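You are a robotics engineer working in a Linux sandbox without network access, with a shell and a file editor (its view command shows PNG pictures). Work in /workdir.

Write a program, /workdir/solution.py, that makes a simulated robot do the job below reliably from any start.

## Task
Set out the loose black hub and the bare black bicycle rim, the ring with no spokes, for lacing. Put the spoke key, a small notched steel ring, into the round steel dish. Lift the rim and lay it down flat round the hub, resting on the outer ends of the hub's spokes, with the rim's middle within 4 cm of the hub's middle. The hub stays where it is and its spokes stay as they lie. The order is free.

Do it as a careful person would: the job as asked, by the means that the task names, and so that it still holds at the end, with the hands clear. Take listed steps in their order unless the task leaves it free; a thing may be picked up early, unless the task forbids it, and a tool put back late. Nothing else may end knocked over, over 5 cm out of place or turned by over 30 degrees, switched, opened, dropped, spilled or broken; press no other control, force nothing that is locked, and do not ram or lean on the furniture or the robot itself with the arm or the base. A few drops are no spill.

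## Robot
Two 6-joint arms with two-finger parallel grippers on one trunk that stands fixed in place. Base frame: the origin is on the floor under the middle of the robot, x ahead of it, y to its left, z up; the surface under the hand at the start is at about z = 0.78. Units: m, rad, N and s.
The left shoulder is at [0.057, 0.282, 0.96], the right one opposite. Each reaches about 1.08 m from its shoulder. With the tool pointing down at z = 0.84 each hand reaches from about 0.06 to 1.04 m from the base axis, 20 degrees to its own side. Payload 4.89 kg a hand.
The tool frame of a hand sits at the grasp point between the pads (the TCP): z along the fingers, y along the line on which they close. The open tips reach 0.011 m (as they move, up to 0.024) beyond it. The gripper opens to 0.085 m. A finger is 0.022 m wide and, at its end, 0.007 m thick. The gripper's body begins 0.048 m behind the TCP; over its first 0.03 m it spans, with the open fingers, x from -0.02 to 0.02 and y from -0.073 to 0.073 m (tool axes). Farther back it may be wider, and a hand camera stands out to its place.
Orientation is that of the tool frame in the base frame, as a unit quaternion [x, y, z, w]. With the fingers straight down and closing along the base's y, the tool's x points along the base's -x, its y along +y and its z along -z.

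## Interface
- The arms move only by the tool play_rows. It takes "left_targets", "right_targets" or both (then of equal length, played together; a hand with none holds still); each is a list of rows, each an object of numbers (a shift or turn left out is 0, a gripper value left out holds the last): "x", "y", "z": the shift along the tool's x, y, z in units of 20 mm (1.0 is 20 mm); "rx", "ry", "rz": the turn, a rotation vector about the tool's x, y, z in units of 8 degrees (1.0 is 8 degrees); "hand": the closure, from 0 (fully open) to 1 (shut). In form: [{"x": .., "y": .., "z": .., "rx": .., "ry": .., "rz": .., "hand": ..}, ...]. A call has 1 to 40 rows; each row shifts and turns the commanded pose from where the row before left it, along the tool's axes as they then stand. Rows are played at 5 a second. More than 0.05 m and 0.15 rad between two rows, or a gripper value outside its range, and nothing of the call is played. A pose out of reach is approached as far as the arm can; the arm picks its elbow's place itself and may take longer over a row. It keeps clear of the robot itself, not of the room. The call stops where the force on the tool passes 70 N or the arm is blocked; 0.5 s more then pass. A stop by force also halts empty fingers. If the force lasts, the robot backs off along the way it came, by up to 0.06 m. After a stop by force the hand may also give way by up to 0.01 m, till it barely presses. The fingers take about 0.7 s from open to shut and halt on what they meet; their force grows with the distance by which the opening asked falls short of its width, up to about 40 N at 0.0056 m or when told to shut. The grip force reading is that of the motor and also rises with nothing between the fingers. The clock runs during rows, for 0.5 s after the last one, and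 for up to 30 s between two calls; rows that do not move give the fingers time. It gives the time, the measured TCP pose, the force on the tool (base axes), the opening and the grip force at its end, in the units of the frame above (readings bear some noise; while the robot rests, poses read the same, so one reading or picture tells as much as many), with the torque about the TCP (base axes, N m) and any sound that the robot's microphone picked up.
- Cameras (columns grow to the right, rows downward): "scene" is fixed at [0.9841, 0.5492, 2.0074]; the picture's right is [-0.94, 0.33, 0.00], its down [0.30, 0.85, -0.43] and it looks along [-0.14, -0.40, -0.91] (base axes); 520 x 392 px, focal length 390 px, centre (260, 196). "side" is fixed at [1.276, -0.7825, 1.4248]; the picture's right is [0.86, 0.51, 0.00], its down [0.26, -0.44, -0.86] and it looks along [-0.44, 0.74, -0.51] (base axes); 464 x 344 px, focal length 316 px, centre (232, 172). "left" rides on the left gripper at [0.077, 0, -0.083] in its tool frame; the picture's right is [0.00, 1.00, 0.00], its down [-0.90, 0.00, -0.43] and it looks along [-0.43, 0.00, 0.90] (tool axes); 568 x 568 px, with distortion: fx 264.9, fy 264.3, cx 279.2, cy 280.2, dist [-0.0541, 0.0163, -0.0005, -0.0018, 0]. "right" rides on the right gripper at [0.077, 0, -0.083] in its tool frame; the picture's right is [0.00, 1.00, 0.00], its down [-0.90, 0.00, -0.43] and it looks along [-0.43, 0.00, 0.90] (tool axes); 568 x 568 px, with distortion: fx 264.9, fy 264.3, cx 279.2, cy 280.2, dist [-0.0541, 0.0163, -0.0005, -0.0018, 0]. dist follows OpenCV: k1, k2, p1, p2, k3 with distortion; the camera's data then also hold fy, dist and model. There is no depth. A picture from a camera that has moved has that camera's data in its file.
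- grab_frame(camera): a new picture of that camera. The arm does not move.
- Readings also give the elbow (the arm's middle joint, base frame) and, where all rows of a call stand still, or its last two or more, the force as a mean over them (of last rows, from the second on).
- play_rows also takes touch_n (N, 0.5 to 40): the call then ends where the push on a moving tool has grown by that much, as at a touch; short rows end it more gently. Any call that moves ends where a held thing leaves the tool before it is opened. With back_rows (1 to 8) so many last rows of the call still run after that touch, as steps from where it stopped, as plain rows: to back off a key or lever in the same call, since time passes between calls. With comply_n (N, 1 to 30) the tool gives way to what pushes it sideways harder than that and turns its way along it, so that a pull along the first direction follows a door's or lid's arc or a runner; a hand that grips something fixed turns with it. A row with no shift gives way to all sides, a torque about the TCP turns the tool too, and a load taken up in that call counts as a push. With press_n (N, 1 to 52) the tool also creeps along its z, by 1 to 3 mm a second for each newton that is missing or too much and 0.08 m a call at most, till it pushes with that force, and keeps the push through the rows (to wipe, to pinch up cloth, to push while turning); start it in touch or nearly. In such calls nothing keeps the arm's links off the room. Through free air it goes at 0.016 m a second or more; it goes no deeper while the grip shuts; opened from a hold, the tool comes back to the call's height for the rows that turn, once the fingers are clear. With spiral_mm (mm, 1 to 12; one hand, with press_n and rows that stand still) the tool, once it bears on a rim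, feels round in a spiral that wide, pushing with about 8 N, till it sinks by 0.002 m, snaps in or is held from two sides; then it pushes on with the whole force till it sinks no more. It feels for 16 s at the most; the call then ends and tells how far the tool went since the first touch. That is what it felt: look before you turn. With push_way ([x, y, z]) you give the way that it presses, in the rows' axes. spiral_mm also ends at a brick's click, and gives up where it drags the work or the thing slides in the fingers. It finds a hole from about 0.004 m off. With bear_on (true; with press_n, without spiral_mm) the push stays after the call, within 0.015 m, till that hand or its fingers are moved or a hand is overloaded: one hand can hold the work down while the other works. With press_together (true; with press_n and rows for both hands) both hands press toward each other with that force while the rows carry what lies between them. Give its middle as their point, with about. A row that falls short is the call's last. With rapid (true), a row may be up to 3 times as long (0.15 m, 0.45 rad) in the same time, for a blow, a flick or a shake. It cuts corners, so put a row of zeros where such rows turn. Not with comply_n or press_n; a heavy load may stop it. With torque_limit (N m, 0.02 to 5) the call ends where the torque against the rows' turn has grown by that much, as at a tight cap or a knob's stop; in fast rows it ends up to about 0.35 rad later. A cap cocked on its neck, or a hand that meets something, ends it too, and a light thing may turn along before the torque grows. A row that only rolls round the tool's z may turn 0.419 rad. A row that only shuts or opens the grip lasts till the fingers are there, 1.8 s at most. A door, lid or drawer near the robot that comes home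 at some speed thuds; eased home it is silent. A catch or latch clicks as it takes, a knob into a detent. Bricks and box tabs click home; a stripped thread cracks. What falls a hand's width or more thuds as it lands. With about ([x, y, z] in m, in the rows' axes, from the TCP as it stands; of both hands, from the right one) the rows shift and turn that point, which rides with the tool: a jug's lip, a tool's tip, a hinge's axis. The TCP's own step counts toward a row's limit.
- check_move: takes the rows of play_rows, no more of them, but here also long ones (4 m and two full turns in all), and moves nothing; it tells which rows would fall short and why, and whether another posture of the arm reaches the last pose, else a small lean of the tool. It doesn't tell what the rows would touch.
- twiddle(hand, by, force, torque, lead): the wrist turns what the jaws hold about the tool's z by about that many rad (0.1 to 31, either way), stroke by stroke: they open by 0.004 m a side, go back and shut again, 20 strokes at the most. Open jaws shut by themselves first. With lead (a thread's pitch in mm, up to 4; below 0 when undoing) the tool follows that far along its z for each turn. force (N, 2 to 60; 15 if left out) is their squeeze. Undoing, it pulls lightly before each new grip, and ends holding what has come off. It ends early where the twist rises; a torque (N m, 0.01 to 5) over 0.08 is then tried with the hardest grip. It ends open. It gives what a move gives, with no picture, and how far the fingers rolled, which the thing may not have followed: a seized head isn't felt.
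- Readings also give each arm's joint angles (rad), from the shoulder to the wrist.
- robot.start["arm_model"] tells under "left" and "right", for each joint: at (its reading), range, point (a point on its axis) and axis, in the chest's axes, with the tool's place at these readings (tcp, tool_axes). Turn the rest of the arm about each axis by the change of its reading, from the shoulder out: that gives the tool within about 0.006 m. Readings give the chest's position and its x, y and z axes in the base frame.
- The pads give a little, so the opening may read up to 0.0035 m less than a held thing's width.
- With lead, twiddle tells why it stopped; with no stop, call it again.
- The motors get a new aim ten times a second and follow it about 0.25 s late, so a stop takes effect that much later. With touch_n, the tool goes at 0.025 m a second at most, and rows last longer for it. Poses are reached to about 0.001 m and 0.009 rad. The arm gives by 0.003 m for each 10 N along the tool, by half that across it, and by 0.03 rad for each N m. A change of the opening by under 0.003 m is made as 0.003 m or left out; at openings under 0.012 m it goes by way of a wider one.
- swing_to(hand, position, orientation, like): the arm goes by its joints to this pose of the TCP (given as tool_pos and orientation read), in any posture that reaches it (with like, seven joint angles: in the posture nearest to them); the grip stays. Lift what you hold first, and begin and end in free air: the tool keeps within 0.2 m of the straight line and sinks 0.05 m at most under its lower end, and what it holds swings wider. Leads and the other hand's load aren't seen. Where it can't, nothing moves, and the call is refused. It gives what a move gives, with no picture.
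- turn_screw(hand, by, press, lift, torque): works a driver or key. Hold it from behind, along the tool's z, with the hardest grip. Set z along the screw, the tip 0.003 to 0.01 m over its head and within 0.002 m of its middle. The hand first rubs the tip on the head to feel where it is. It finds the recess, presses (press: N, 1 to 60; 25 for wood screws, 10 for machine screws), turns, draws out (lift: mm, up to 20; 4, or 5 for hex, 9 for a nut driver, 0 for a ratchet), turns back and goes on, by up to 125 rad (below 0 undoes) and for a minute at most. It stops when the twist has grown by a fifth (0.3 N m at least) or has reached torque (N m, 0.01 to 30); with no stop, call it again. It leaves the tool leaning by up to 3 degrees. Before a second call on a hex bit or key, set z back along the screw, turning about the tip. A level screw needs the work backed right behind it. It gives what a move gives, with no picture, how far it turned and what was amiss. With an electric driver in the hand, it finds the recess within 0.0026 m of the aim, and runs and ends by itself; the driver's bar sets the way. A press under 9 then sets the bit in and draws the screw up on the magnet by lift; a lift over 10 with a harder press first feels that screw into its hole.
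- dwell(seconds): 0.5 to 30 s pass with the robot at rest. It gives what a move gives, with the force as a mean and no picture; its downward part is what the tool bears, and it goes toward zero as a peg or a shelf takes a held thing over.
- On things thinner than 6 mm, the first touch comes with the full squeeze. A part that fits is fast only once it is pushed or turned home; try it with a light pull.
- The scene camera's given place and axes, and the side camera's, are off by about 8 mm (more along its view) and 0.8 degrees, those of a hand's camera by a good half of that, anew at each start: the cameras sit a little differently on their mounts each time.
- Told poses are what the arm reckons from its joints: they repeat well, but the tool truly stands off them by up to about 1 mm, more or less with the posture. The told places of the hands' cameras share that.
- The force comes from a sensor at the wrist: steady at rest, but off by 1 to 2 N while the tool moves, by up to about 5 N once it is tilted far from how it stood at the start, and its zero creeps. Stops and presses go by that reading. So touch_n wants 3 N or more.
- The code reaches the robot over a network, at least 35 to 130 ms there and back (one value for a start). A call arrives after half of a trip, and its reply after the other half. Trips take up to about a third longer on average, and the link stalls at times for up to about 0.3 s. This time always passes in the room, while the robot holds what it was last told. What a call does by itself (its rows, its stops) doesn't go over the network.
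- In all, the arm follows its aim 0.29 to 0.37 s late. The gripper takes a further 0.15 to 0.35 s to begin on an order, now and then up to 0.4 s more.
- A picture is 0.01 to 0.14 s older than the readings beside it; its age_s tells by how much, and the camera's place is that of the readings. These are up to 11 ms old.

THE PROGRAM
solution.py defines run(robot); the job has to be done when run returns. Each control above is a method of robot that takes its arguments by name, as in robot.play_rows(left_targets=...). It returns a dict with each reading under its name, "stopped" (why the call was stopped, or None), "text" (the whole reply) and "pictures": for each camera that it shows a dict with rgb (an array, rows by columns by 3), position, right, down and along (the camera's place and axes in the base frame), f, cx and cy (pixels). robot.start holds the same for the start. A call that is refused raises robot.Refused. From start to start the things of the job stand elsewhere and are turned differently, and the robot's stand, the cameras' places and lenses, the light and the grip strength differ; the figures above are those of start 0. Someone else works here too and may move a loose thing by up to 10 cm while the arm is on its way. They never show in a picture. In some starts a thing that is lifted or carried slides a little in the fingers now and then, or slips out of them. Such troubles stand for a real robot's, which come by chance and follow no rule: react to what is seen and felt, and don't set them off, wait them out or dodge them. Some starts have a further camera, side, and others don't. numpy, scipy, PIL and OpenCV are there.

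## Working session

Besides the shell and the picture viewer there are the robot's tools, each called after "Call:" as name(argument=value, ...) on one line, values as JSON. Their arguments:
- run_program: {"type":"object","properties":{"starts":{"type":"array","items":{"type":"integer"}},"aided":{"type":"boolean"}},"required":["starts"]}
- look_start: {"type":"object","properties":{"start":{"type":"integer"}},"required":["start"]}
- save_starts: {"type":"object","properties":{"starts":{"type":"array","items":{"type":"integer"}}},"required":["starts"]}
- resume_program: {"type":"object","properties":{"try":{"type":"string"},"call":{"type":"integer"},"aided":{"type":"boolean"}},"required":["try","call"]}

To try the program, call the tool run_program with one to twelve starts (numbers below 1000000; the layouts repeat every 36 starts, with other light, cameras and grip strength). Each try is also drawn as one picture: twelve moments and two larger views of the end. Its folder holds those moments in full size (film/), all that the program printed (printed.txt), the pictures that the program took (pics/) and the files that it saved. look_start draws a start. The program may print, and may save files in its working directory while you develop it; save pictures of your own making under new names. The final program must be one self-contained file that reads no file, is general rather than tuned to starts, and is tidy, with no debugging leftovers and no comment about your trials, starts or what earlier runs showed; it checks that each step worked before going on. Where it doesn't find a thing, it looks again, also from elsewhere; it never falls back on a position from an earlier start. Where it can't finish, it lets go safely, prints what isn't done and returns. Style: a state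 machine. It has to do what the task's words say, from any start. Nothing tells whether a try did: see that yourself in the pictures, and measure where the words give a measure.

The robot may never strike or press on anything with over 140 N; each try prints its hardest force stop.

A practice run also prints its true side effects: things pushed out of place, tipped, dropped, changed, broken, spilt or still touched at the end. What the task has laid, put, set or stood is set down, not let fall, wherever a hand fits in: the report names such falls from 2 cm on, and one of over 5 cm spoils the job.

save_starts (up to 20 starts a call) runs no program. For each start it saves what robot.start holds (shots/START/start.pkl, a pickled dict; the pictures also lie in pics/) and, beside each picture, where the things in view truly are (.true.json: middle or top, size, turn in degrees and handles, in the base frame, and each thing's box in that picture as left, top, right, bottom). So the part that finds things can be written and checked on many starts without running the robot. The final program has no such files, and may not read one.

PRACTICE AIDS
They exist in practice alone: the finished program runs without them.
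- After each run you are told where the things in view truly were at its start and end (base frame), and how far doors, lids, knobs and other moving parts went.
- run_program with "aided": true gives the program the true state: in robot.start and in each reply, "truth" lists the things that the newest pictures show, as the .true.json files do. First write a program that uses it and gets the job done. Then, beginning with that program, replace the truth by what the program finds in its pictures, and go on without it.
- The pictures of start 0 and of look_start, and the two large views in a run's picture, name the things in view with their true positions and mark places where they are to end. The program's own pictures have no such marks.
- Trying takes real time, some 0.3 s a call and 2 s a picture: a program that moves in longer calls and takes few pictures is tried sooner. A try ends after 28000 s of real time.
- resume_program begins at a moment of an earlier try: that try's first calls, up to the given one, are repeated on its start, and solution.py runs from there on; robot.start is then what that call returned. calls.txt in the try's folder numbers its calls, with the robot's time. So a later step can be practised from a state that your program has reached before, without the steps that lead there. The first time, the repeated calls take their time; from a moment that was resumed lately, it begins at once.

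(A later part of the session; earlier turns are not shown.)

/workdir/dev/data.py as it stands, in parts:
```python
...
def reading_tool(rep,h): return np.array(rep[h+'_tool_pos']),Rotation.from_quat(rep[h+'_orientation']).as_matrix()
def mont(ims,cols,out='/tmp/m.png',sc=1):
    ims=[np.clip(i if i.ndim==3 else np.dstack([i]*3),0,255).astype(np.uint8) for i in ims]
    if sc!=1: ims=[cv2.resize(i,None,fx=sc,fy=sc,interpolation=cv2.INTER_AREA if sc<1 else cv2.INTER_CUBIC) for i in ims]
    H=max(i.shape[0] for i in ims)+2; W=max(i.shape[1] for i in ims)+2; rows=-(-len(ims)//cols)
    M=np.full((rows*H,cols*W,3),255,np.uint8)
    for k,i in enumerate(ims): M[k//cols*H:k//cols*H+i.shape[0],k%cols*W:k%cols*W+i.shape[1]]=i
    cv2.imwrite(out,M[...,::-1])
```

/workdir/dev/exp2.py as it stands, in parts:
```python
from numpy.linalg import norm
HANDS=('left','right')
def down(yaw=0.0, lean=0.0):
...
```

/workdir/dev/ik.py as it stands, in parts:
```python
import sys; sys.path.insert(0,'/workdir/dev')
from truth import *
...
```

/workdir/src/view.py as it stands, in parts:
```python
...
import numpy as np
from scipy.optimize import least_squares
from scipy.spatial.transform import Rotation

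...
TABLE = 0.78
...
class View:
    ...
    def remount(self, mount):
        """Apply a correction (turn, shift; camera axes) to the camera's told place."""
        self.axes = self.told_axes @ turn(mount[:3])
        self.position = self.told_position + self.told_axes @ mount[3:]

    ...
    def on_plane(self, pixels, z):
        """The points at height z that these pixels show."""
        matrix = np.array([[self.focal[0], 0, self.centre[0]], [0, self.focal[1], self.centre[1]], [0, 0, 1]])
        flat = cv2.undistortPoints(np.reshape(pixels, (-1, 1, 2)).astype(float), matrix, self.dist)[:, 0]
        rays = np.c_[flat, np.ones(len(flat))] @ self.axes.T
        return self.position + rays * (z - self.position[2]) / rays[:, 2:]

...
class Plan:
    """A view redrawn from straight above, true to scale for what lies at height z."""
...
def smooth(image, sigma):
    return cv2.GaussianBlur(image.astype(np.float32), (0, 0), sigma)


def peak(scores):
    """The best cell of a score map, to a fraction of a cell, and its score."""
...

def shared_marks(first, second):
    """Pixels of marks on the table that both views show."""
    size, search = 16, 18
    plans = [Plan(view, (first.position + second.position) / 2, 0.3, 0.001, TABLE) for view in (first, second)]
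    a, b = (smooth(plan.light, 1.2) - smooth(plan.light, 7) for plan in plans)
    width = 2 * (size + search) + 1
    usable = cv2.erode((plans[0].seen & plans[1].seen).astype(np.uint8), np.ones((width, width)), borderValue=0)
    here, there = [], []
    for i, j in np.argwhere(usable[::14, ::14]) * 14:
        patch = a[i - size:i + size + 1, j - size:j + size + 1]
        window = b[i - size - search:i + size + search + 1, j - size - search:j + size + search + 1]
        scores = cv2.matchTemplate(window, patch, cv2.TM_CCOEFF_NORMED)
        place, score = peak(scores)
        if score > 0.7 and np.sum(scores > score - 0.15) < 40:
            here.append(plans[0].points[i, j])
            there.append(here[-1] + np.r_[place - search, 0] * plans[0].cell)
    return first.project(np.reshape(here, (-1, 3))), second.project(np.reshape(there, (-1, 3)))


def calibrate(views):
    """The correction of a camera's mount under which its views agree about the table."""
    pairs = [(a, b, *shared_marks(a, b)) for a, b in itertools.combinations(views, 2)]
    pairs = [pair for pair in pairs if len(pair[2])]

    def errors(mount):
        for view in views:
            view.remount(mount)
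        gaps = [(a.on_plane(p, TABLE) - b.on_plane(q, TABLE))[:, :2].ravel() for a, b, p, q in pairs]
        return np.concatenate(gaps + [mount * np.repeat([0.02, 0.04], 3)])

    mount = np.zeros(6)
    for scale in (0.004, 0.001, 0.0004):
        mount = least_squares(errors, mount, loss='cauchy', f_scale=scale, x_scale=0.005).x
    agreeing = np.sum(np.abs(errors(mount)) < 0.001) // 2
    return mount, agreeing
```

Call:
run_program(starts=[2,5,7], aided=true)

```text
start 2: the program ran to its end; ended at 517 s after 293 calls; force stops 0; side effects: none; picture: runs/009_start2/film.png
truly, at the start (base frame, m): spoke key middle [0.432, 0.125, 0.784], turned -32.0 degrees; steel parts dish middle [0.428, -0.28, 0.801], turned -98.0 degrees; bicycle rim middle [1.046, 0.196, 0.799], turned -87.0 degrees; spoked rear hub middle [0.637, 0.24, 0.812], turned -90.0 degrees; reflector bag middle [0.632, -0.264, 0.811], turned -90.0 degrees; spoke middle [0.559, 0.117, 0.808], turned to -102.4 degrees (shut -132.0, open 132.0); green parts bag middle [0.837, -0.23, 0.811], turned -90.0 degrees; spoke middle [0.546, 0.372, 0.805], turned to 61.4 degrees (shut -132.0, open 132.0); spoke middle [0.569, 0.099, 0.805], turned to -60.9 degrees (shut -132.0, open 132.0); bolt bag middle [0.875, -0.272, 0.835], turned -90.0 degrees; spoke middle [0.622, 0.101, 0.809], turned to -80.5 degrees (shut -132.0, open 132.0); spoke middle [0.561, 0.387, 0.798], turned to 17.8 degrees (shut -132.0, open 132.0); spoke middle [0.579, 0.087, 0.798], turned to -17.8 degrees (shut -132.0, open 132.0); spoke middle [0.622, 0.379, 0.809], turned to 80.2 degrees (shut -132.0, open 132.0); wrapped seat post middle [0.833, -0.311, 0.796], turned -90.0 degrees; spoke middle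 [0.618, 0.088, 0.804], turned to -38.4 degrees (shut -132.0, open 132.0)
truly, at the end (base frame, m): spoke key middle [0.432, 0.125, 0.784], turned -32.0 degrees; steel parts dish middle [0.428, -0.28, 0.801], turned -98.0 degrees; bicycle rim middle [0.637, 0.241, 0.802], turned -81.0 degrees; spoked rear hub middle [0.636, 0.24, 0.813], turned -91.0 degrees; spoke middle [0.56, 0.388, 0.799], turned to 17.2 degrees (shut -132.0, open 132.0); spoke middle [0.578, 0.088, 0.799], turned to -18.6 degrees (shut -132.0, open 132.0); spoke middle [0.618, 0.089, 0.804], turned to -39.3 degrees (shut -132.0, open 132.0); spoke middle [0.614, 0.085, 0.797], turned to 4.0 degrees (shut -132.0, open 132.0); spoke middle [0.62, 0.392, 0.804], turned to 37.5 degrees (shut -132.0, open 132.0); spoke middle [0.581, 0.391, 0.791], turned to -26.4 degrees (shut -132.0, open 132.0); spoke middle [0.568, 0.099, 0.805], turned to -61.7 degrees (shut -132.0, open 132.0); spoke middle [0.599, 0.101, 0.809], turned to -81.3 degrees (shut -132.0, open 132.0); spoke middle [0.617, 0.396, 0.797], turned to -5.7 degrees (shut -132.0, open 132.0); spoke middle [0.589, 0.088, 0.791], turned to 24.8 degrees (shut -132.0, open 132.0); spoke middle [0.546, 0.373, 0.805], turned to 60.9 degrees (shut -132.0, open 132.0); spoke middle [0.621, 0.379, 0.809], turned to 79.7 degrees (shut -132.0, open 132.0)
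truly, parts that move: spoke turns from -132 (shut) to 132 (open) degrees: -102.4 at the start, -102.4 to -102.4 on the way, -102.4 at the end; spoke turns from -132 (shut) to 132 (open) degrees: 61.4 at the start, 61.4 to 61.4 on the way, 61.4 at the end; spoke turns from -132 (shut) to 132 (open) degrees: -60.9 at the start, -60.9 to -60.9 on the way, -60.9 at the end; spoke turns from -132 (shut) to 132 (open) degrees: -80.5 at the start, -80.5 to -80.5 on the way, -80.5 at the end; spoke turns from -132 (shut) to 132 (open) degrees: 17.8 at the start, 17.8 to 18.2 on the way, 18.1 at the end; spoke turns from -132 (shut) to 132 (open) degrees: -17.8 at the start, -17.8 to -17.4 on the way, -17.4 at the end; spoke turns from -132 (shut) to 132 (open) degrees: 80.2 at the start, 80.2 to 80.2 on the way, 80.2 at the end; spoke turns from -132 (shut) to 132 (open) degrees: -38.4 at the start, -38.4 to -38.4 on the way, -38.4 at the end

start 5: the program ran to its end; ended at 522 s after 283 calls; force stops 0; side effects: none; picture: runs/009_start5/film.png
truly, at the start (base frame, m): spoke key middle [0.407, 0.118, 0.784], turned 162.0 degrees; steel parts dish middle [0.384, -0.154, 0.801], turned -43.0 degrees; bicycle rim middle [0.996, 0.246, 0.799], turned -87.0 degrees; spoked rear hub middle [0.587, 0.29, 0.812], turned -90.0 degrees; spoke middle [0.572, 0.429, 0.809], turned to 80.2 degrees (shut -132.0, open 132.0); reflector bag middle [0.583, -0.214, 0.811], turned -90.0 degrees; spoke middle [0.603, 0.433, 0.808], turned to 69.9 degrees (shut -132.0, open 132.0); spoke middle [0.569, 0.442, 0.804], turned to 38.1 degrees (shut -132.0, open 132.0); spoke middle [0.496, 0.422, 0.805], turned to 61.4 degrees (shut -132.0, open 132.0);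 spoke middle [0.607, 0.444, 0.802], turned to 27.3 degrees (shut -132.0, open 132.0); spoke middle [0.511, 0.438, 0.798], turned to 17.8 degrees (shut -132.0, open 132.0); spoke middle [0.566, 0.446, 0.796], turned to -5.2 degrees (shut -132.0, open 132.0); spoke middle [0.564, 0.438, 0.79], turned to -48.1 degrees (shut -132.0, open 132.0); spoke middle [0.531, 0.441, 0.791], turned to -25.9 degrees (shut -132.0, open 132.0); spoke middle [0.61, 0.445, 0.794], turned to -16.0 degrees (shut -132.0, open 132.0); spoke middle [0.561, 0.424, 0.787], turned to -89.2 degrees (shut -132.0, open 132.0)
truly, at the end (base frame, m): spoke key middle [0.407, 0.118, 0.784], turned 162.0 degrees; steel parts dish middle [0.384, -0.154, 0.801], turned -43.0 degrees; bicycle rim middle [0.995, 0.246, 0.799], turned -81.0 degrees; spoked rear hub middle [0.587, 0.29, 0.813], turned -90.0 degrees; cardboard sheet middle [1.043, -0.008, 0.782], turned -90.0 degrees; film scrap middle [1.028, 0.052, 0.785], turned -90.0 degrees; large brown leaf middle [0.871, 0.622, 0.782], turned -90.0 degrees; steel washer middle [1.04, 0.592, 0.781], turned -90.0 degrees; clamp bag middle [0.877, -0.185, 0.816], turned -90.0 degrees; hang tag cord middle [0.876, 0.71, 0.782]; green parts bag middle [0.787, -0.18, 0.811], turned -90.0 degrees; bolt bag middle [0.825, -0.222, 0.835], turned -90.0 degrees; thin green bag middle [1.103, -0.216, 0.807], turned -90.0 degrees; spoke middle [0.681, 0.411, 0.81], turned to 91.7 degrees (shut -132.0, open 132.0); spoke middle [0.665, 0.432, 0.806], turned to 49.2 degrees (shut -132.0, open 132.0); spoke middle [0.655, 0.442, 0.799], turned to 5.7 degrees (shut -132.0, open 132.0)
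truly, parts that move: spoke turns from -132 (shut) to 132 (open) degrees: 80.2 at the start, 80.2 to 80.2 on the way, 80.2 at the end; spoke turns from -132 (shut) to 132 (open) degrees: 69.9 at the start, 69.9 to 69.9 on the way, 69.9 at the end; spoke turns from -132 (shut) to 132 (open) degrees: 38.1 at the start, 38.1 to 38.1 on the way, 38.1 at the end; spoke turns from -132 (shut) to 132 (open) degrees: 61.4 at the start, 61.4 to 61.4 on the way, 61.4 at the end; spoke turns from -132 (shut) to 132 (open) degrees: 27.3 at the start, 27.3 to 27.3 on the way, 27.3 at the end; spoke turns from -132 (shut) to 132 (open) degrees: 17.8 at the start, 17.5 to 18.2 on the way, 18.1 at the end; spoke turns from -132 (shut) to 132 (open) degrees: -5.2 at the start, -5.6 to -5.2 on the way, -5.3 at the end; spoke turns from -132 (shut) to 132 (open) degrees: -48.1 at the start, -48.1 to -48.1 on the way, -48.1 at the end

start 7: the program ran to its end; ended at 491 s after 283 calls; force stops 0; side effects: none; picture: runs/009_start7/film.png
truly, at the start (base frame, m): spoke key middle [0.439, 0.137, 0.784], turned 62.0 degrees; steel parts dish middle [0.323, -0.084, 0.801], turned -66.0 degrees; bicycle rim middle [0.996, 0.246, 0.799], turned -87.0 degrees; spoked rear hub middle [0.587, 0.29, 0.812], turned -90.0 degrees; spoke middle [0.496, 0.422, 0.805], turned to 61.4 degrees (shut -132.0, open 132.0); spoke middle [0.511, 0.438, 0.798], turned to 17.8 degrees (shut -132.0, open 132.0); spoke middle [0.572, 0.429, 0.809], turned to 80.2 degrees (shut -132.0, open 132.0); spoke middle [0.532, 0.441, 0.791], turned to -25.9 degrees (shut -132.0, open 132.0); spoke middle [0.569, 0.442, 0.804], turned to 38.1 degrees (shut -132.0, open 132.0); spoke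 middle [0.566, 0.445, 0.796], turned to -5.2 degrees (shut -132.0, open 132.0); spoke middle [0.551, 0.431, 0.788], turned to -68.9 degrees (shut -132.0, open 132.0); spoke middle [0.564, 0.438, 0.79], turned to -48.1 degrees (shut -132.0, open 132.0); spoke middle [0.561, 0.424, 0.787], turned to -89.2 degrees (shut -132.0, open 132.0); spoke middle [0.603, 0.433, 0.808], turned to 69.9 degrees (shut -132.0, open 132.0); spoke middle [0.607, 0.444, 0.802], turned to 27.3 degrees (shut -132.0, open 132.0); spoke middle [0.61, 0.445, 0.794], turned to -16.0 degrees (shut -132.0, open 132.0)
truly, at the end (base frame, m): spoke key middle [0.439, 0.137, 0.784], turned 62.0 degrees; steel parts dish middle [0.323, -0.084, 0.801], turned -66.0 degrees; bicycle rim middle [0.996, 0.247, 0.799], turned -85.0 degrees; spoked rear hub middle [0.587, 0.29, 0.813], turned -90.0 degrees; cardboard sheet middle [1.044, -0.009, 0.782], turned -90.0 degrees; film scrap middle [1.028, 0.052, 0.785], turned -90.0 degrees; large brown leaf middle [0.871, 0.622, 0.782], turned -90.0 degrees; steel washer middle [1.041, 0.592, 0.781], turned -90.0 degrees; clamp bag middle [0.877, -0.186, 0.816], turned -90.0 degrees; green parts bag middle [0.787, -0.18, 0.811], turned -90.0 degrees; bolt bag middle [0.825, -0.222, 0.835], turned -90.0 degrees; thin green bag middle [1.103, -0.216, 0.807], turned -90.0 degrees; spoke middle [0.681, 0.41, 0.81], turned to 92.5 degrees (shut -132.0, open 132.0); spoke middle [0.665, 0.432, 0.806], turned to 50.0 degrees (shut -132.0, open 132.0); spoke middle [0.655, 0.441, 0.799], turned to 6.6 degrees (shut -132.0, open 132.0); wrapped seat post middle [0.783, -0.261, 0.796], turned -90.0 degrees
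truly, parts that move: spoke turns from -132 (shut) to 132 (open) degrees: 61.4 at the start, 61.4 to 61.4 on the way, 61.4 at the end; spoke turns from -132 (shut) to 132 (open) degrees: 17.8 at the start, 17.4 to 18.2 on the way, 18.2 at the end; spoke turns from -132 (shut) to 132 (open) degrees: 80.2 at the start, 80.2 to 80.2 on the way, 80.2 at the end; spoke turns from -132 (shut) to 132 (open) degrees: -25.9 at the start, -25.9 to -25.1 on the way, -25.1 at the end; spoke turns from -132 (shut) to 132 (open) degrees: 38.1 at the start, 38.1 to 38.1 on the way, 38.1 at the end; spoke turns from -132 (shut) to 132 (open) degrees: -5.2 at the start, -5.6 to -5.2 on the way, -5.3 at the end; spoke turns from -132 (shut) to 132 (open) degrees: -68.9 at the start, -69.3 to -68.2 on the way, -68.2 at the end; spoke turns from -132 (shut) to 132 (open) degrees: -48.1 at the start, -48.3 to -47.4 on the way, -47.4 at the end
```

```bash
cd /workdir && for s in 2 5 7; do echo == $s; grep -v " done .*HUB mm \[-\?0\. \+-\?0\.\]" runs/009_start$s/log.txt | cut -c1-190 ; grep -c done runs/009_start$s/log.txt; done
```

```text
== 2
1 home  (0.13, 0.2) lift stopped in row 5 ( held ['right'] dt 1.8 moved 0.00 rim-hub [0.001 0.001] -> [0.003 0.   ] tilt 1 HUB mm [0. 0.] 0.0
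9 tohub (0.08, 0.05) carry stopped in row 16  held ['left'] dt 5.3 moved 0.16 rim-hub [ 0.411 -0.043] -> [ 0.263 -0.026] tilt 4 HUB mm [0. 0.] 0.0
10 tohub (0.13, 0.2) lift stopped in row 5 ( held [] dt 1.6 moved 0.00 rim-hub [ 0.263 -0.026] -> [ 0.264 -0.026] tilt 4 HUB mm [-1.  0.] 0.0
12 home  (0.08, 0.05) carry stopped in row 13  held ['right'] dt 4.8 moved 0.13 rim-hub [-0.001 -0.001] -> [ 0.124 -0.013] tilt 2 HUB mm [0. 0.] 0.0
16 tohub (0.13, 0.2) lift stopped in row 5 ( held ['left'] dt 1.5 moved 0.00 rim-hub [ 0.411 -0.042] -> [ 0.416 -0.04 ] tilt 0 HUB mm [0. 0.] 0.0
18 home  (0.08, 0.05) lift stopped in row 4 ( held [] dt 1.5 moved 0.00 rim-hub [0.    0.001] -> [-0.004  0.001] tilt 1 HUB mm [0. 0.] 1.0
20 tohub (0.12, 0.08) lift stopped in row 5 ( held ['right'] dt 1.9 moved 0.00 rim-hub [ 0.412 -0.043] -> [ 0.406 -0.042] tilt 0 HUB mm [0. 0.] 0.0
22 home  (0.13, 0.2) lift stopped in row 5 ( held [] dt 1.3 moved 0.00 rim-hub [-0.001  0.001] -> [0.    0.001] tilt 1 HUB mm [0. 0.] -1.0
23 home  (0.12, 0.08) lift stopped in row 5 ( held ['right'] dt 2.0 moved 0.00 rim-hub [0.    0.001] -> [-0.009  0.002] tilt 1 HUB mm [0. 0.] 0.0
25 tohub (0.13, 0.2) lift stopped in row 5 ( held ['right'] dt 1.5 moved 0.00 rim-hub [ 0.415 -0.044] -> [ 0.411 -0.045] tilt 0 HUB mm [0. 0.] 0.0
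17
== 5
0 tohub (0.08, 0.05) lift  held ['left'] dt 1.5 moved 0.00 rim-hub [ 0.409 -0.044] -> [ 0.416 -0.041] tilt 0 HUB mm [0. 0.] 0.0
1 tohub (0.13, 0.2) lift stopped in row 5 ( held ['left'] dt 1.6 moved 0.00 rim-hub [ 0.416 -0.041] -> [ 0.418 -0.04 ] tilt 0 HUB mm [0. 0.] 0.0
3 home  (0.08, 0.05) lift stopped in row 4 ( held ['right'] dt 1.4 moved 0.00 rim-hub [-0.001  0.003] -> [-0.004  0.004] tilt 1 HUB mm [0. 0.] 0.0
4 home  (0.13, 0.2) lift stopped in row 6 ( held ['left'] dt 1.9 moved 0.00 rim-hub [-0.004  0.004] -> [-0.005  0.004] tilt 1 HUB mm [0. 0.] 0.0
7 home  (0.13, 0.2) lift stopped in row 5 ( held ['left'] dt 2.7 moved 0.00 rim-hub [0.    0.002] -> [0.003 0.003] tilt 0 HUB mm [0. 0.] 0.0
8 home  (0.12, 0.08) lift stopped in row 5 ( held [] dt 1.4 moved 0.00 rim-hub [0.003 0.003] -> [0.001 0.003] tilt 1 HUB mm [0. 0.] 0.0
11 home  (0.12, 0.08) lift stopped in row 5 ( held ['left'] dt 1.9 moved 0.00 rim-hub [0.001 0.002] -> [0.001 0.004] tilt 1 HUB mm [0. 0.] 0.0
12 home  (0.08, 0.05) lift stopped in row 4 ( held ['right'] dt 1.4 moved 0.00 rim-hub [0.001 0.004] -> [-0.003  0.003] tilt 1 HUB mm [0. 0.] 0.0
13 home  (0.13, 0.2) lift stopped in row 6 ( held ['left'] dt 1.6 moved 0.00 rim-hub [-0.003  0.003] -> [-0.005  0.002] tilt 1 HUB mm [0. 0.] 0.0
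14 home  (0.12, 0.08) lift stopped in row 5 ( held ['left'] dt 1.7 moved 0.00 rim-hub [-0.005  0.002] -> [-0.005  0.002] tilt 1 HUB mm [0. 0.] 0.0
15 home  (0.08, 0.05) lift stopped in row 4 ( held [] dt 2.1 moved 0.00 rim-hub [-0.005  0.002] -> [-0.01   0.004] tilt 1 HUB mm [0. 0.] 0.0
16 home  (0.13, 0.2) lift stopped in row 5 ( held ['right'] dt 1.7 moved 0.00 rim-hub [-0.01   0.004] -> [-0.015  0.006] tilt 1 HUB mm [0. 0.] 0.0
17 home  (0.12, 0.08) lift stopped in row 5 ( held ['right'] dt 1.6 moved 0.00 rim-hub [-0.015  0.006] -> [-0.025  0.008] tilt 1 HUB mm [0. 0.] 0.0
19 tohub (0.13, 0.2) lift stopped in row 5 ( held ['right'] dt 2.0 moved 0.00 rim-hub [ 0.408 -0.044] -> [ 0.404 -0.044] tilt 0 HUB mm [0. 0.] 0.0
20 tohub (0.12, 0.08) lift stopped in row 5 ( held ['left'] dt 1.4 moved 0.00 rim-hub [ 0.404 -0.044] -> [ 0.401 -0.043] tilt 0 HUB mm [0. 0.] 0.0
21 tohub (0.08, 0.05) lift stopped in row 4 ( held ['right'] dt 1.9 moved 0.00 rim-hub [ 0.401 -0.043] -> [ 0.398 -0.043] tilt 0 HUB mm [0. 0.] 0.0
22 tohub (0.13, 0.2) lift stopped in row 6 ( held ['right'] dt 3.1 moved 0.00 rim-hub [ 0.398 -0.043] -> [ 0.393 -0.044] tilt 0 HUB mm [0. 0.] 0.0
10
== 7
0 tohub (0.08, 0.05) lift stopped in row 4 ( held [] dt 1.6 moved 0.00 rim-hub [ 0.409 -0.044] -> [ 0.41  -0.041] tilt 0 HUB mm [0. 0.] 0.0
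1 tohub (0.13, 0.2) lift stopped in row 5 ( held ['right'] dt 1.5 moved 0.00 rim-hub [ 0.41  -0.041] -> [ 0.408 -0.041] tilt 0 HUB mm [0. 0.] 0.0
5 home  (0.12, 0.08) lift stopped in row 5 ( held ['left'] dt 1.5 moved 0.00 rim-hub [0.001 0.002] -> [0.004 0.003] tilt 1 HUB mm [0. 0.] 0.0
6 home  (0.08, 0.05) lift stopped in row 4 ( held ['right'] dt 1.6 moved 0.00 rim-hub [0.004 0.003] -> [-0.001  0.004] tilt 1 HUB mm [0. 0.] 0.0
7 home  (0.13, 0.2) lift stopped in row 5 ( held ['right'] dt 1.8 moved 0.00 rim-hub [-0.001  0.004] -> [-0.009  0.005] tilt 1 HUB mm [0. 0.] 0.0
8 home  (0.12, 0.08) lift stopped in row 5 ( held ['left'] dt 1.6 moved 0.00 rim-hub [-0.009  0.005] -> [-0.014  0.003] tilt 1 HUB mm [0. 0.] 0.0
9 home  (0.08, 0.05) lift stopped in row 4 ( held ['right'] dt 2.0 moved 0.00 rim-hub [-0.014  0.003] -> [-0.018  0.004] tilt 1 HUB mm [0. 0.] 0.0
12 home  (0.08, 0.05) lift stopped in row 4 ( held ['left'] dt 1.7 moved 0.00 rim-hub [0.003 0.002] -> [-0.003  0.   ] tilt 1 HUB mm [0. 0.] 0.0
15 home  (0.08, 0.05) lift stopped in row 4 ( held ['left'] dt 1.7 moved 0.00 rim-hub [0. 0.] -> [-0.003 -0.001] tilt 1 HUB mm [0. 0.] 0.0
16 home  (0.13, 0.2) lift stopped in row 5 ( held ['left'] dt 1.5 moved 0.00 rim-hub [-0.003 -0.001] -> [-0.002 -0.001] tilt 1 HUB mm [0. 0.] 0.0
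17 home  (0.12, 0.08) lift stopped in row 5 ( held ['left'] dt 1.5 moved 0.00 rim-hub [-0.002 -0.001] -> [ 0.    -0.001] tilt 1 HUB mm [0. 0.] 0.0
18 home  (0.08, 0.05) lift stopped in row 4 ( held ['left'] dt 1.7 moved 0.00 rim-hub [ 0.    -0.001] -> [ 0.001 -0.001] tilt 1 HUB mm [0. 0.] 0.0
21 home  (0.08, 0.05) lift stopped in row 4 ( held ['right'] dt 1.3 moved 0.00 rim-hub [-0.002  0.002] -> [-0.005  0.003] tilt 1 HUB mm [0. 0.] 0.0
24 home  (0.08, 0.05) lift stopped in row 4 ( held ['left'] dt 1.3 moved 0.00 rim-hub [-0.002  0.002] -> [0.    0.001] tilt 1 HUB mm [0. 0.] 0.0
25 home  (0.13, 0.2) lift stopped in row 5 ( held ['left'] dt 1.4 moved 0.00 rim-hub [0.    0.001] -> [-0.001  0.   ] tilt 1 HUB mm [0. 0.] 0.0
12
```

```bash
cd /workdir
python3 - <<'EOF'
s=open('/workdir/src/view.py').read()
s=s.replace("from scipy.optimize import least_squares\n","from numpy.linalg import norm\n")
i=s.index("def shared_marks")
s=s[:i]+'''def robust_fit(errors, spread, scales):
    """The parameters, each expected within its spread of zero, that make most errors small."""
    spread = np.array(spread)
    values = np.zeros(len(spread))
    for scale in scales:
        now = errors(values * spread) / scale
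        jacobian = np.array([errors((values + step) * spread) / scale - now for step in 0.01 * np.eye(len(spread))]) / 0.01
        weighted = jacobian / (1 + now ** 2) * min(1, 40 / max(len(now), 1))
        values -= np.linalg.solve(weighted @ jacobian.T + np.eye(len(spread)), weighted @ now + values)
    return values * spread


'''+s[i:]
i=s.index("def calibrate")
s=s[:i]+'''def calibrate(views):
    """The correction of a camera's mount under which its views agree about the table, or None."""
    pairs = [(a, b, *shared_marks(a, b)) for a, b in itertools.combinations(views, 2)]
    pairs = [pair for pair in pairs if len(pair[2]) > 10]
    if len(pairs) < 3:
        return None

    def errors(mount):
        for view in views:
            view.remount(mount)
        return np.concatenate([(a.on_plane(p, TABLE) - b.on_plane(q, TABLE))[:, :2].ravel() for a, b, p, q in pairs])

    mount = robust_fit(errors, [0.008] * 3 + [0.005] * 3, np.geomspace(0.005, 0.0003, 12))
    return mount if np.median(np.abs(errors(mount))) < 0.001 else None
'''
open('/workdir/src/view.py','w').write(s)
EOF
cat >> dev/data.py <<'EOF'
def load_views(run, ns):
    """list of (tag, hand, View, truth dict); calibrated with the c* views"""
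    F=pickle.load(open(run+'/frames.pkl','rb')); out=[]; M={}
    mk=lambda f,m: ns['View'](f[2],reading_tool(f[4],f[1]),f[4][f[1]+'_opening'],m)
    for h in ('left','right'):
        m=ns['calibrate']([mk(f,np.zeros(6)) for f in F if f[1]==h and f[0] in('c0','c1','c2','c3','survey')][:4]); M[h]=m
    T={}
    for f in F:
        now={t['name']:t for t in f[3]}
        T=dict(T,**now)
        if f[1] in M: out.append((f[0],f[1],mk(f,M[f[1]] if M[f[1]] is not None else np.zeros(6)),dict(T),set(now)))
    return out,M
EOF
cat > /tmp/t.py <<'EOF'
import sys,time; sys.path[:0]=['/workdir/dev','/workdir/src']
from data import *; from view import *
ims=[]
for run in sorted(glob.glob('/workdir/runs/008*')):
    V,M=load_views(run,globals())
    print(run[-8:],[None if m is None else (np.degrees(m[:3]).round(2),(m[3:]*1e3).round(1)) for m in M.values()])
    n=0
    for tag,h,v,T,now in V:
        if tag[0] not in 'ckl' or 'spoke key' not in now: continue
        k=T['spoke key']['centre']; pl=Plan(v,k,0.03,0.0005,.789)
        if pl.seen[30:90,30:90].all() and n<10:
            im=pl.rgb.copy(); cv2.circle(im,(60,60),43,(0,255,0),1); cv2.circle(im,(60,60),1,(0,255,0),1); cv2.putText(im,tag+h[0],(2,10),0,.4,(255,0,0)); ims.append(im); n+=1
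    ims+=[np.zeros((5,5,3))]*(10-n)
mont(ims,10)
EOF
python3 /tmp/t.py
```

```text
8_start0 [(array([-0.16,  0.39, -0.13]), array([0.8, 0.2, 1.3])), (array([ 0.21, -0.54,  0.77]), array([ 5.2,  0.2, -1. ]))]
_start13 [(array([-0.09,  0.45,  0.08]), array([-1.6, -0.3, -1.9])), (array([-0.2 ,  0.09, -0.  ]), array([2.9, 0.2, 0.7]))]
8_start2 [(array([-0.24, -0.21,  0.04]), array([-6.8,  0.4, -4.9])), (array([-0.49, -0.11,  0.03]), array([-2.1,  1. ,  3.5]))]
_start25 [(array([-0.28,  0.03,  0.22]), array([-1. , -1. ,  8.2])), (array([ 0.55, -0.22, -0.55]), array([3.8, 8.6, 0.6]))]
8_start5 [(array([ 0.15, -0.12, -0.16]), array([3.2, 1.1, 1. ])), (array([ 0.12, -0.31,  0.02]), array([-0.1, -0.2, -0.2]))]
8_start7 [(array([0.2 , 0.15, 0.37]), array([-2.7,  2.8, -0.6])), (array([-0.07,  0.13,  0.02]), array([-0.7,  3.3, -0.7]))]
```

View /tmp/m.png

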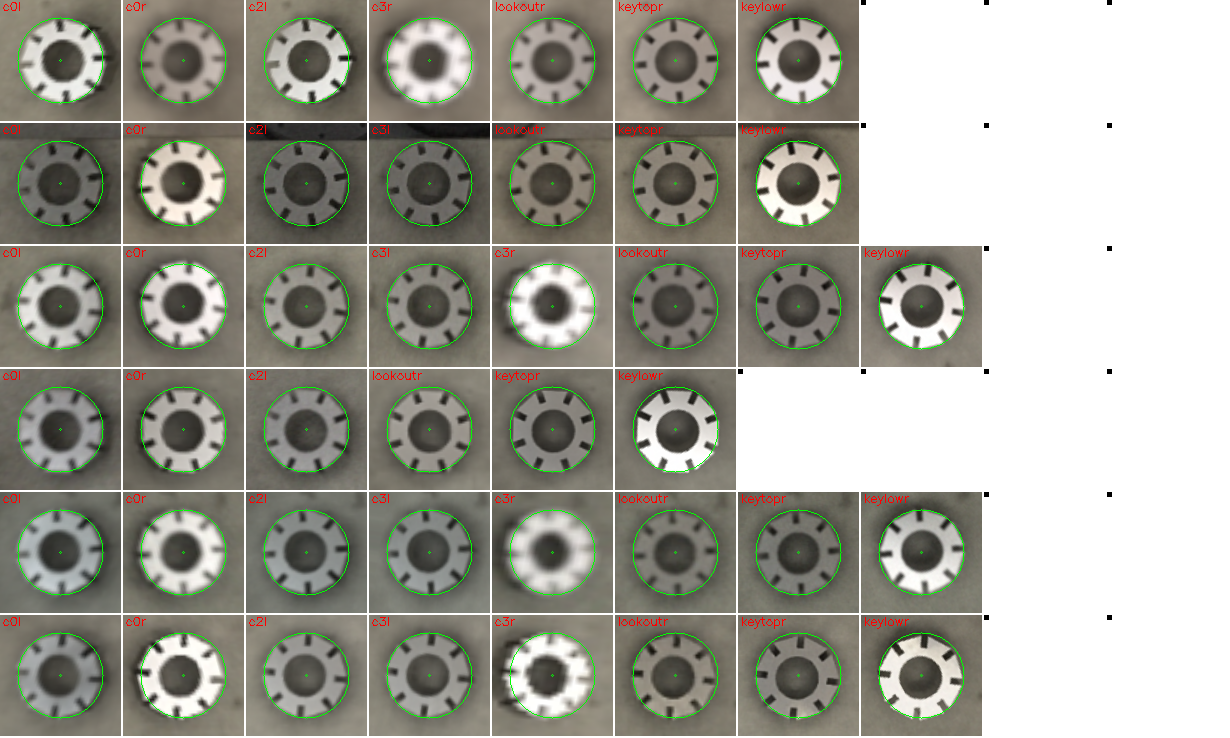

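```bash
cd /workdir && cat > /tmp/t.py <<'EOF'
import sys,time; sys.path[:0]=['/workdir/dev','/workdir/src']
from data import *; from view import *
ims=[]
runs=sorted(glob.glob('/workdir/runs/008*'))
D=[(r,load_views(r,globals())[0]) for r in runs+['/workdir/runs/005_start12','/workdir/runs/005_start15']]
pickle.dump(D,open('/tmp/D.pkl','wb'))
def crop(v,c,z,tag):
    pl=Plan(v,c,0.1,0.001,z); im=pl.rgb.copy(); im[~pl.seen]*=0.3; cv2.circle(im,(100,100),1,(0,255,0),1); cv2.putText(im,tag,(2,10),0,.4,(255,0,0)); return im
for r,V in D:
    for tag,h,v,T,now in V:
        if (tag,h) in(('c0','right'),('dishtop','right')) and '008' in r or tag in('keydone','keyover'):
            im=crop(v,T['steel parts dish']['centre'],.822,tag); 
            for a in range(0,360,15): cv2.circle(im,(int(100+75*np.cos(np.radians(a))),int(100+75*np.sin(np.radians(a)))),1,(0,255,0),1)
            ims.append(im)
for r,V in D[:5]:
    for tag,h,v,T,now in V:
        if (tag,h) in(('c0','left'),('hubtop','left')): ims.append(crop(v,T['spoked rear hub']['centre'],.812,tag))
mont(ims,7)
EOF
python3 /tmp/t.py
```

```text
(no output)
```

View /tmp/m.png

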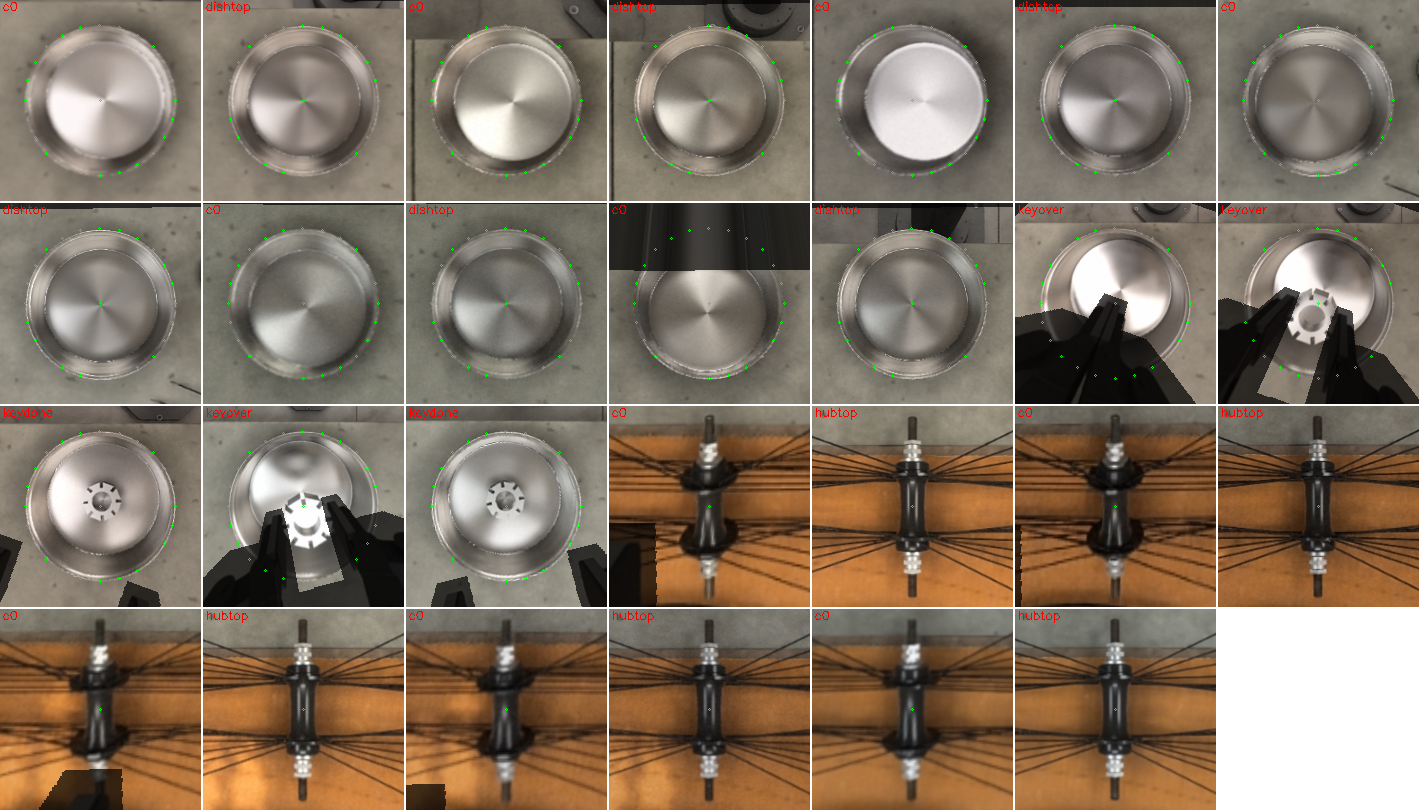

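```bash
cd /workdir && cat > src/find.py <<'EOF'
DISH_RADIUS, DISH_TOP, DISH_FLOOR = 0.075, TABLE + 0.042, TABLE + 0.013
KEY_RADIUS, KEY_HOLE, KEY_HEIGHT = 0.02, 0.0105, 0.009
HUB_AXIS, HUB_TOP, SPOKE_REACH = TABLE + 0.032, TABLE + 0.06, 0.3
RIM_RADIUS, RIM_WALL, RIM_HEIGHT = 0.28, 0.014, 0.03
MAT = TABLE + 0.004


def stencil(half, cell):
    steps = np.arange(-round(half / cell), round(half / cell) + 1) * cell
    return np.meshgrid(steps, steps, indexing='ij')


def total(image, kernel):
    return cv2.filter2D(image.astype(np.float32), -1, kernel.astype(np.float32), borderType=cv2.BORDER_CONSTANT)


def likeness(plan, patterns, window, least_seen):
    """For each cell, how well the light in the window round it correlates with the best of the patterns."""
    light = (plan.light - plan.light.mean()) * plan.seen
    count = np.maximum(total(plan.seen, window), 1)
    mean = total(light, window) / count
    variance = np.maximum(total(light ** 2, window) / count - mean ** 2, 0) + 0.03 ** 2
    best = np.zeros_like(mean)
    for pattern in patterns:
        pattern = smooth(pattern, 0.7)
        level = total(plan.seen, pattern * window) / count
        spread = np.maximum(total(plan.seen, pattern ** 2 * window) / count - level ** 2, 1e-3)
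        best = np.maximum(best, (total(light, pattern * window) / count - mean * level) / np.sqrt(variance * spread))
    return best * (count > least_seen * window.sum())


def roundness(plan, inner, outer, least_seen):
    """For each cell, how well the edges between two radii run round it."""
    light = smooth(plan.light, 0.7)
    edges = (cv2.Sobel(light, -1, 0, 1) + 1j * cv2.Sobel(light, -1, 1, 0)) ** 2
    seen = cv2.erode(plan.seen.astype(np.uint8), np.ones((5, 5)))
    edges = edges / (np.abs(edges) + 0.15 ** 2) * seen
    x, y = stencil(outer, plan.cell)
    band = (np.hypot(x, y) > inner) & (np.hypot(x, y) < outer)
    angle = 2 * np.arctan2(y, x)
    count = np.maximum(total(seen, band), 1)
    agreement = total(edges.real, np.cos(angle) * band) + total(edges.imag, np.sin(angle) * band)
    return np.maximum(agreement / count, 0) * (count > least_seen * band.sum())


def best_place(plan, scores, enough):
    place, score = peak(scores)
    return plan.points[0, 0] + np.r_[place, 0] * plan.cell if score > enough else None


def key_scores(plan):
    x, y = stencil(KEY_RADIUS, plan.cell)
    radius, angle = np.hypot(x, y), np.arctan2(y, x)
    faces = [np.abs((angle + phase) % (np.pi / 4) - np.pi / 8) * radius > 0.0015 for phase in np.radians(range(0, 45, 5))]
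    notches = likeness(plan, faces, (radius > 0.0145) & (radius < 0.0195), 0.6)
    return notches, roundness(plan, KEY_HOLE - 0.0015, KEY_HOLE + 0.0015, 0.6)


def dish_scores(plan):
    return roundness(plan, DISH_RADIUS - 0.005, DISH_RADIUS + 0.002, 0.45)


def hub_scores(plan):
    x, y = stencil(0.1, plan.cell)
    scores = []
    for angle in np.radians(range(0, 180, 6)):
        along, across = np.abs(x * np.cos(angle) + y * np.sin(angle)), np.abs(y * np.cos(angle) - x * np.sin(angle))
        barrel = (along < 0.046) & (across < 0.011)
        flanges = (np.abs(along - 0.033) < 0.009) & (across < 0.022)
        axle = (along > 0.066) & (along < 0.09) & (across < 0.005)
        scores.append(likeness(plan, [~(barrel | flanges | axle)], (along < 0.097) & (across < 0.026), 0.8))
    return np.max(scores, 0)


def rim_scores(plan):
    off = np.abs(np.hypot(*stencil(RIM_RADIUS + 0.035, plan.cell)) - RIM_RADIUS)
    return likeness(plan, [off > 0.011], off < 0.032, 0.4)
EOF
cat > /tmp/t.py <<'EOF'
import sys,time; sys.path[:0]=['/workdir/dev','/workdir/src']
from data import *; from view import *
exec(open('/workdir/src/find.py').read())
D=pickle.load(open('/tmp/D.pkl','rb'))
def ev(pl,S,c,rad):
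    d=norm(pl.points[...,:2]-np.array(c[:2]),axis=2); near=d<rad
    pt,t=peak(S*near); pf,f=peak(S*(d>2.5*rad))
    P=lambda p:(pl.points[0,0]+np.r_[p,0]*pl.cell)[:2]
    return t,norm(P(pt)-c[:2])*1e3,f,P(pf)
R={k:[] for k in('key','dish','hub','rim')}
t0=time.time()
for r,V in D:
    for tag,h,v,T,now in V:
        if tag in('rimover','rimdown','set','rimup','rimdone','keyup','rimcarried'): continue
        ctr=v.on_plane(v.centre-[0,110],TABLE)[0]; H=v.position[2]-TABLE
        k=T['spoke key']['centre']; pl=Plan(v,ctr,min(.35,1.1*H),0.001,k[2]+.0045); a,b=key_scores(pl)
        R['key'].append((r[-7:],tag,h[0],*ev(pl,np.sqrt(a*b),k,.005),'spoke key' in now))
        pl=Plan(v,ctr,.4,0.002,DISH_TOP); R['dish'].append((r[-7:],tag,h[0],*ev(pl,dish_scores(pl),T['steel parts dish']['centre'],.015),'steel parts dish' in now))
        pl=Plan(v,ctr,.4,0.003,HUB_AXIS); R['hub'].append((r[-7:],tag,h[0],*ev(pl,hub_scores(pl),T['spoked rear hub']['centre'],.015),'spoked rear hub' in now))
        pl=Plan(v,ctr,.7,0.005,.8); R['rim'].append((r[-7:],tag,h[0],*ev(pl,rim_scores(pl),T['bicycle rim']['centre'],.03),'bicycle rim' in now))
print(time.time()-t0)
pickle.dump(R,open('/tmp/R.pkl','wb'))
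for k,L in R.items():
    print('==',k)
    for key in sorted({l[1:3] for l in L}):
        S=[l for l in L if l[1:3]==key]; t=[l for l in S if l[3]>0.05 and l[-1]]
        print(' ',key,'true',np.round(sorted(l[3] for l in t),2)[:8],'maxerr %.1f'%max([l[4] for l in t if l[3]>.4]+[0]),'false %.2f'%max(l[5] for l in S))
EOF
python3 /tmp/t.py
```

```text
167.13924050331116
== key
  ('c0', 'l') true [0.21 0.83 0.85 0.87 0.87 0.88 0.89] maxerr 1.3 false 0.37
  ('c0', 'r') true [0.85 0.85 0.86 0.88 0.89 0.9  0.92] maxerr 1.6 false 0.41
  ('c1', 'l') true [0.25 0.8  0.85 0.9 ] maxerr 1.3 false 0.37
  ('c1', 'r') true [0.85] maxerr 0.9 false 0.40
  ('c2', 'l') true [0.84 0.87 0.88 0.9  0.91 0.91 0.91] maxerr 1.1 false 0.37
  ('c2', 'r') true [0.86] maxerr 0.5 false 0.39
  ('c3', 'l') true [0.85 0.91 0.91 0.92] maxerr 0.9 false 0.36
  ('c3', 'r') true [0.83] maxerr 1.0 false 0.36
  ('dishtop', 'r') true [0.83 0.88 0.89 0.9 ] maxerr 1.6 false 0.36
  ('final', 'l') true [0.79 0.86 0.87 0.87 0.88 0.89 0.9  0.9 ] maxerr 3.7 false 0.34
  ('hubtop', 'l') true [] maxerr 0.0 false 0.36
  ('hubview', 'l') true [0.76] maxerr 0.9 false 0.31
  ('key0.86', 'r') true [0.87 0.9  0.91] maxerr 0.6 false 0.35
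  ('key0.95', 'r') true [0.85 0.88 0.91] maxerr 0.4 false 0.35
  ('keydone', 'r') true [0.72 0.79] maxerr 0.4 false 0.39
  ('keydown', 'r') true [0.82 0.88 0.89] maxerr 0.7 false 0.32
  ('keylow', 'r') true [0.85 0.86 0.86 0.87 0.88 0.91] maxerr 1.7 false 0.39
  ('keyover', 'r') true [0.58 0.82] maxerr 1.2 false 0.32
  ('keytop', 'r') true [0.82 0.88 0.89 0.9  0.9  0.92] maxerr 1.5 false 0.39
  ('lookout', 'r') true [0.87 0.87 0.87 0.91 0.91 0.92] maxerr 1.4 false 0.35
  ('lost', 'r') true [0.9] maxerr 0.4 false 0.32
  ('rimview', 'l') true [] maxerr 0.0 false 0.31
  ('survey', 'l') true [0.86] maxerr 1.2 false 0.35
  ('survey', 'r') true [0.86] maxerr 0.6 false 0.34
== dish
  ('c0', 'l') true [] maxerr 0.0 false 0.60
  ('c0', 'r') true [0.64 0.68 0.69 0.7  0.72 0.73 0.74 0.74] maxerr 3.7 false 0.66
  ('c1', 'l') true [] maxerr 0.0 false 0.46
  ('c1', 'r') true [0.68 0.7  0.7  0.71 0.72 0.73 0.74 0.75] maxerr 2.2 false 0.63
  ('c2', 'l') true [0.76] maxerr 4.2 false 0.50
  ('c2', 'r') true [0.63 0.64 0.64 0.66 0.68 0.7  0.76] maxerr 7.9 false 0.57
  ('c3', 'l') true [] maxerr 0.0 false 0.50
  ('c3', 'r') true [0.62 0.64 0.7  0.7  0.71 0.72] maxerr 3.7 false 0.54
  ('dishtop', 'r') true [0.68 0.69 0.72 0.72 0.72 0.74] maxerr 1.8 false 0.53
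  ('final', 'l') true [0.54] maxerr 5.0 false 0.45
  ('hubtop', 'l') true [] maxerr 0.0 false 0.51
  ('hubview', 'l') true [] maxerr 0.0 false 0.46
  ('key0.86', 'r') true [0.58] maxerr 6.7 false 0.29
  ('key0.95', 'r') true [0.7] maxerr 2.6 false 0.47
  ('keydone', 'r') true [0.72 0.74] maxerr 1.3 false 0.52
  ('keydown', 'r') true [] maxerr 0.0 false 0.06
  ('keylow', 'r') true [0.47] maxerr 14.7 false 0.64
  ('keyover', 'r') true [0.62 0.63 0.67] maxerr 2.1 false 0.36
  ('keytop', 'r') true [0.78] maxerr 1.0 false 0.57
  ('lookout', 'r') true [0.63 0.71 0.74 0.75 0.79] maxerr 3.7 false 0.63
  ('lost', 'r') true [0.69] maxerr 1.6 false 0.40
  ('rimview', 'l') true [] maxerr 0.0 false 0.61
  ('survey', 'l') true [] maxerr 0.0 false 0.59
  ('survey', 'r') true [0.66 0.71] maxerr 0.6 false 0.55
== hub
  ('c0', 'l') true [0.54 0.6  0.6  0.61 0.65 0.68 0.69 0.7 ] maxerr 12.5 false 0.73
  ('c0', 'r') true [0.66 0.66 0.69 0.74 0.75] maxerr 9.5 false 0.66
  ('c1', 'l') true [0.51 0.56 0.57 0.58 0.59 0.64 0.64 0.64] maxerr 10.6 false 0.61
  ('c1', 'r') true [] maxerr 0.0 false 0.62
  ('c2', 'l') true [0.55 0.61 0.61 0.63 0.66 0.66 0.68 0.68] maxerr 12.3 false 0.57
  ('c2', 'r') true [] maxerr 0.0 false 0.63
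  ('c3', 'l') true [0.54 0.57 0.6  0.61 0.66 0.67] maxerr 11.9 false 0.58
  ('c3', 'r') true [] maxerr 0.0 false 0.64
  ('dishtop', 'r') true [0.51] maxerr 11.8 false 0.68
  ('final', 'l') true [0.72 0.73 0.73 0.73 0.74 0.75 0.75 0.76] maxerr 3.4 false 0.64
  ('hubtop', 'l') true [0.76 0.76 0.76 0.78 0.78 0.79] maxerr 1.6 false 0.62
  ('hubview', 'l') true [0.77 0.79] maxerr 1.2 false 0.57
  ('key0.86', 'r') true [0.32] maxerr 0.0 false 0.58
  ('key0.95', 'r') true [0.65] maxerr 10.6 false 0.62
  ('keydone', 'r') true [] maxerr 0.0 false 0.59
  ('keydown', 'r') true [] maxerr 0.0 false 0.51
  ('keylow', 'r') true [] maxerr 0.0 false 0.61
  ('keyover', 'r') true [] maxerr 0.0 false 0.51
  ('keytop', 'r') true [0.38 0.44] maxerr 12.9 false 0.63
  ('lookout', 'r') true [0.42 0.47 0.52 0.64 0.68 0.71] maxerr 13.2 false 0.67
  ('lost', 'r') true [0.66] maxerr 4.0 false 0.60
  ('rimview', 'l') true [] maxerr 0.0 false 0.60
  ('survey', 'l') true [0.67 0.67] maxerr 3.3 false 0.62
  ('survey', 'r') true [] maxerr 0.0 false 0.63
== rim
  ('c0', 'l') true [0.15 0.6  0.71] maxerr 16.8 false 0.25
  ('c0', 'r') true [0.4  0.81] maxerr 7.5 false 0.35
  ('c1', 'l') true [] maxerr 0.0 false 0.24
  ('c1', 'r') true [] maxerr 0.0 false 0.32
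  ('c2', 'l') true [] maxerr 0.0 false 0.30
  ('c2', 'r') true [] maxerr 0.0 false 0.33
  ('c3', 'l') true [] maxerr 0.0 false 0.26
  ('c3', 'r') true [] maxerr 0.0 false 0.26
  ('dishtop', 'r') true [] maxerr 0.0 false 0.20
  ('final', 'l') true [0.48 0.74 0.74 0.75 0.75 0.78 0.8  0.81] maxerr 6.5 false 0.25
  ('hubtop', 'l') true [0.15 0.22 0.8 ] maxerr 11.3 false 0.19
  ('hubview', 'l') true [] maxerr 0.0 false 0.19
  ('key0.86', 'r') true [] maxerr 0.0 false 0.00
  ('key0.95', 'r') true [] maxerr 0.0 false 0.18
  ('keydone', 'r') true [] maxerr 0.0 false 0.13
  ('keydown', 'r') true [] maxerr 0.0 false 0.00
  ('keylow', 'r') true [] maxerr 0.0 false 0.00
  ('keyover', 'r') true [] maxerr 0.0 false 0.00
  ('keytop', 'r') true [] maxerr 0.0 false 0.11
  ('lookout', 'r') true [] maxerr 0.0 false 0.25
  ('lost', 'r') true [] maxerr 0.0 false 0.31
  ('rimview', 'l') true [0.57 0.74 0.74 0.74 0.76 0.76 0.76 0.77] maxerr 4.7 false 0.39
  ('survey', 'l') true [] maxerr 0.0 false 0.23
  ('survey', 'r') true [] maxerr 0.0 false 0.30
```

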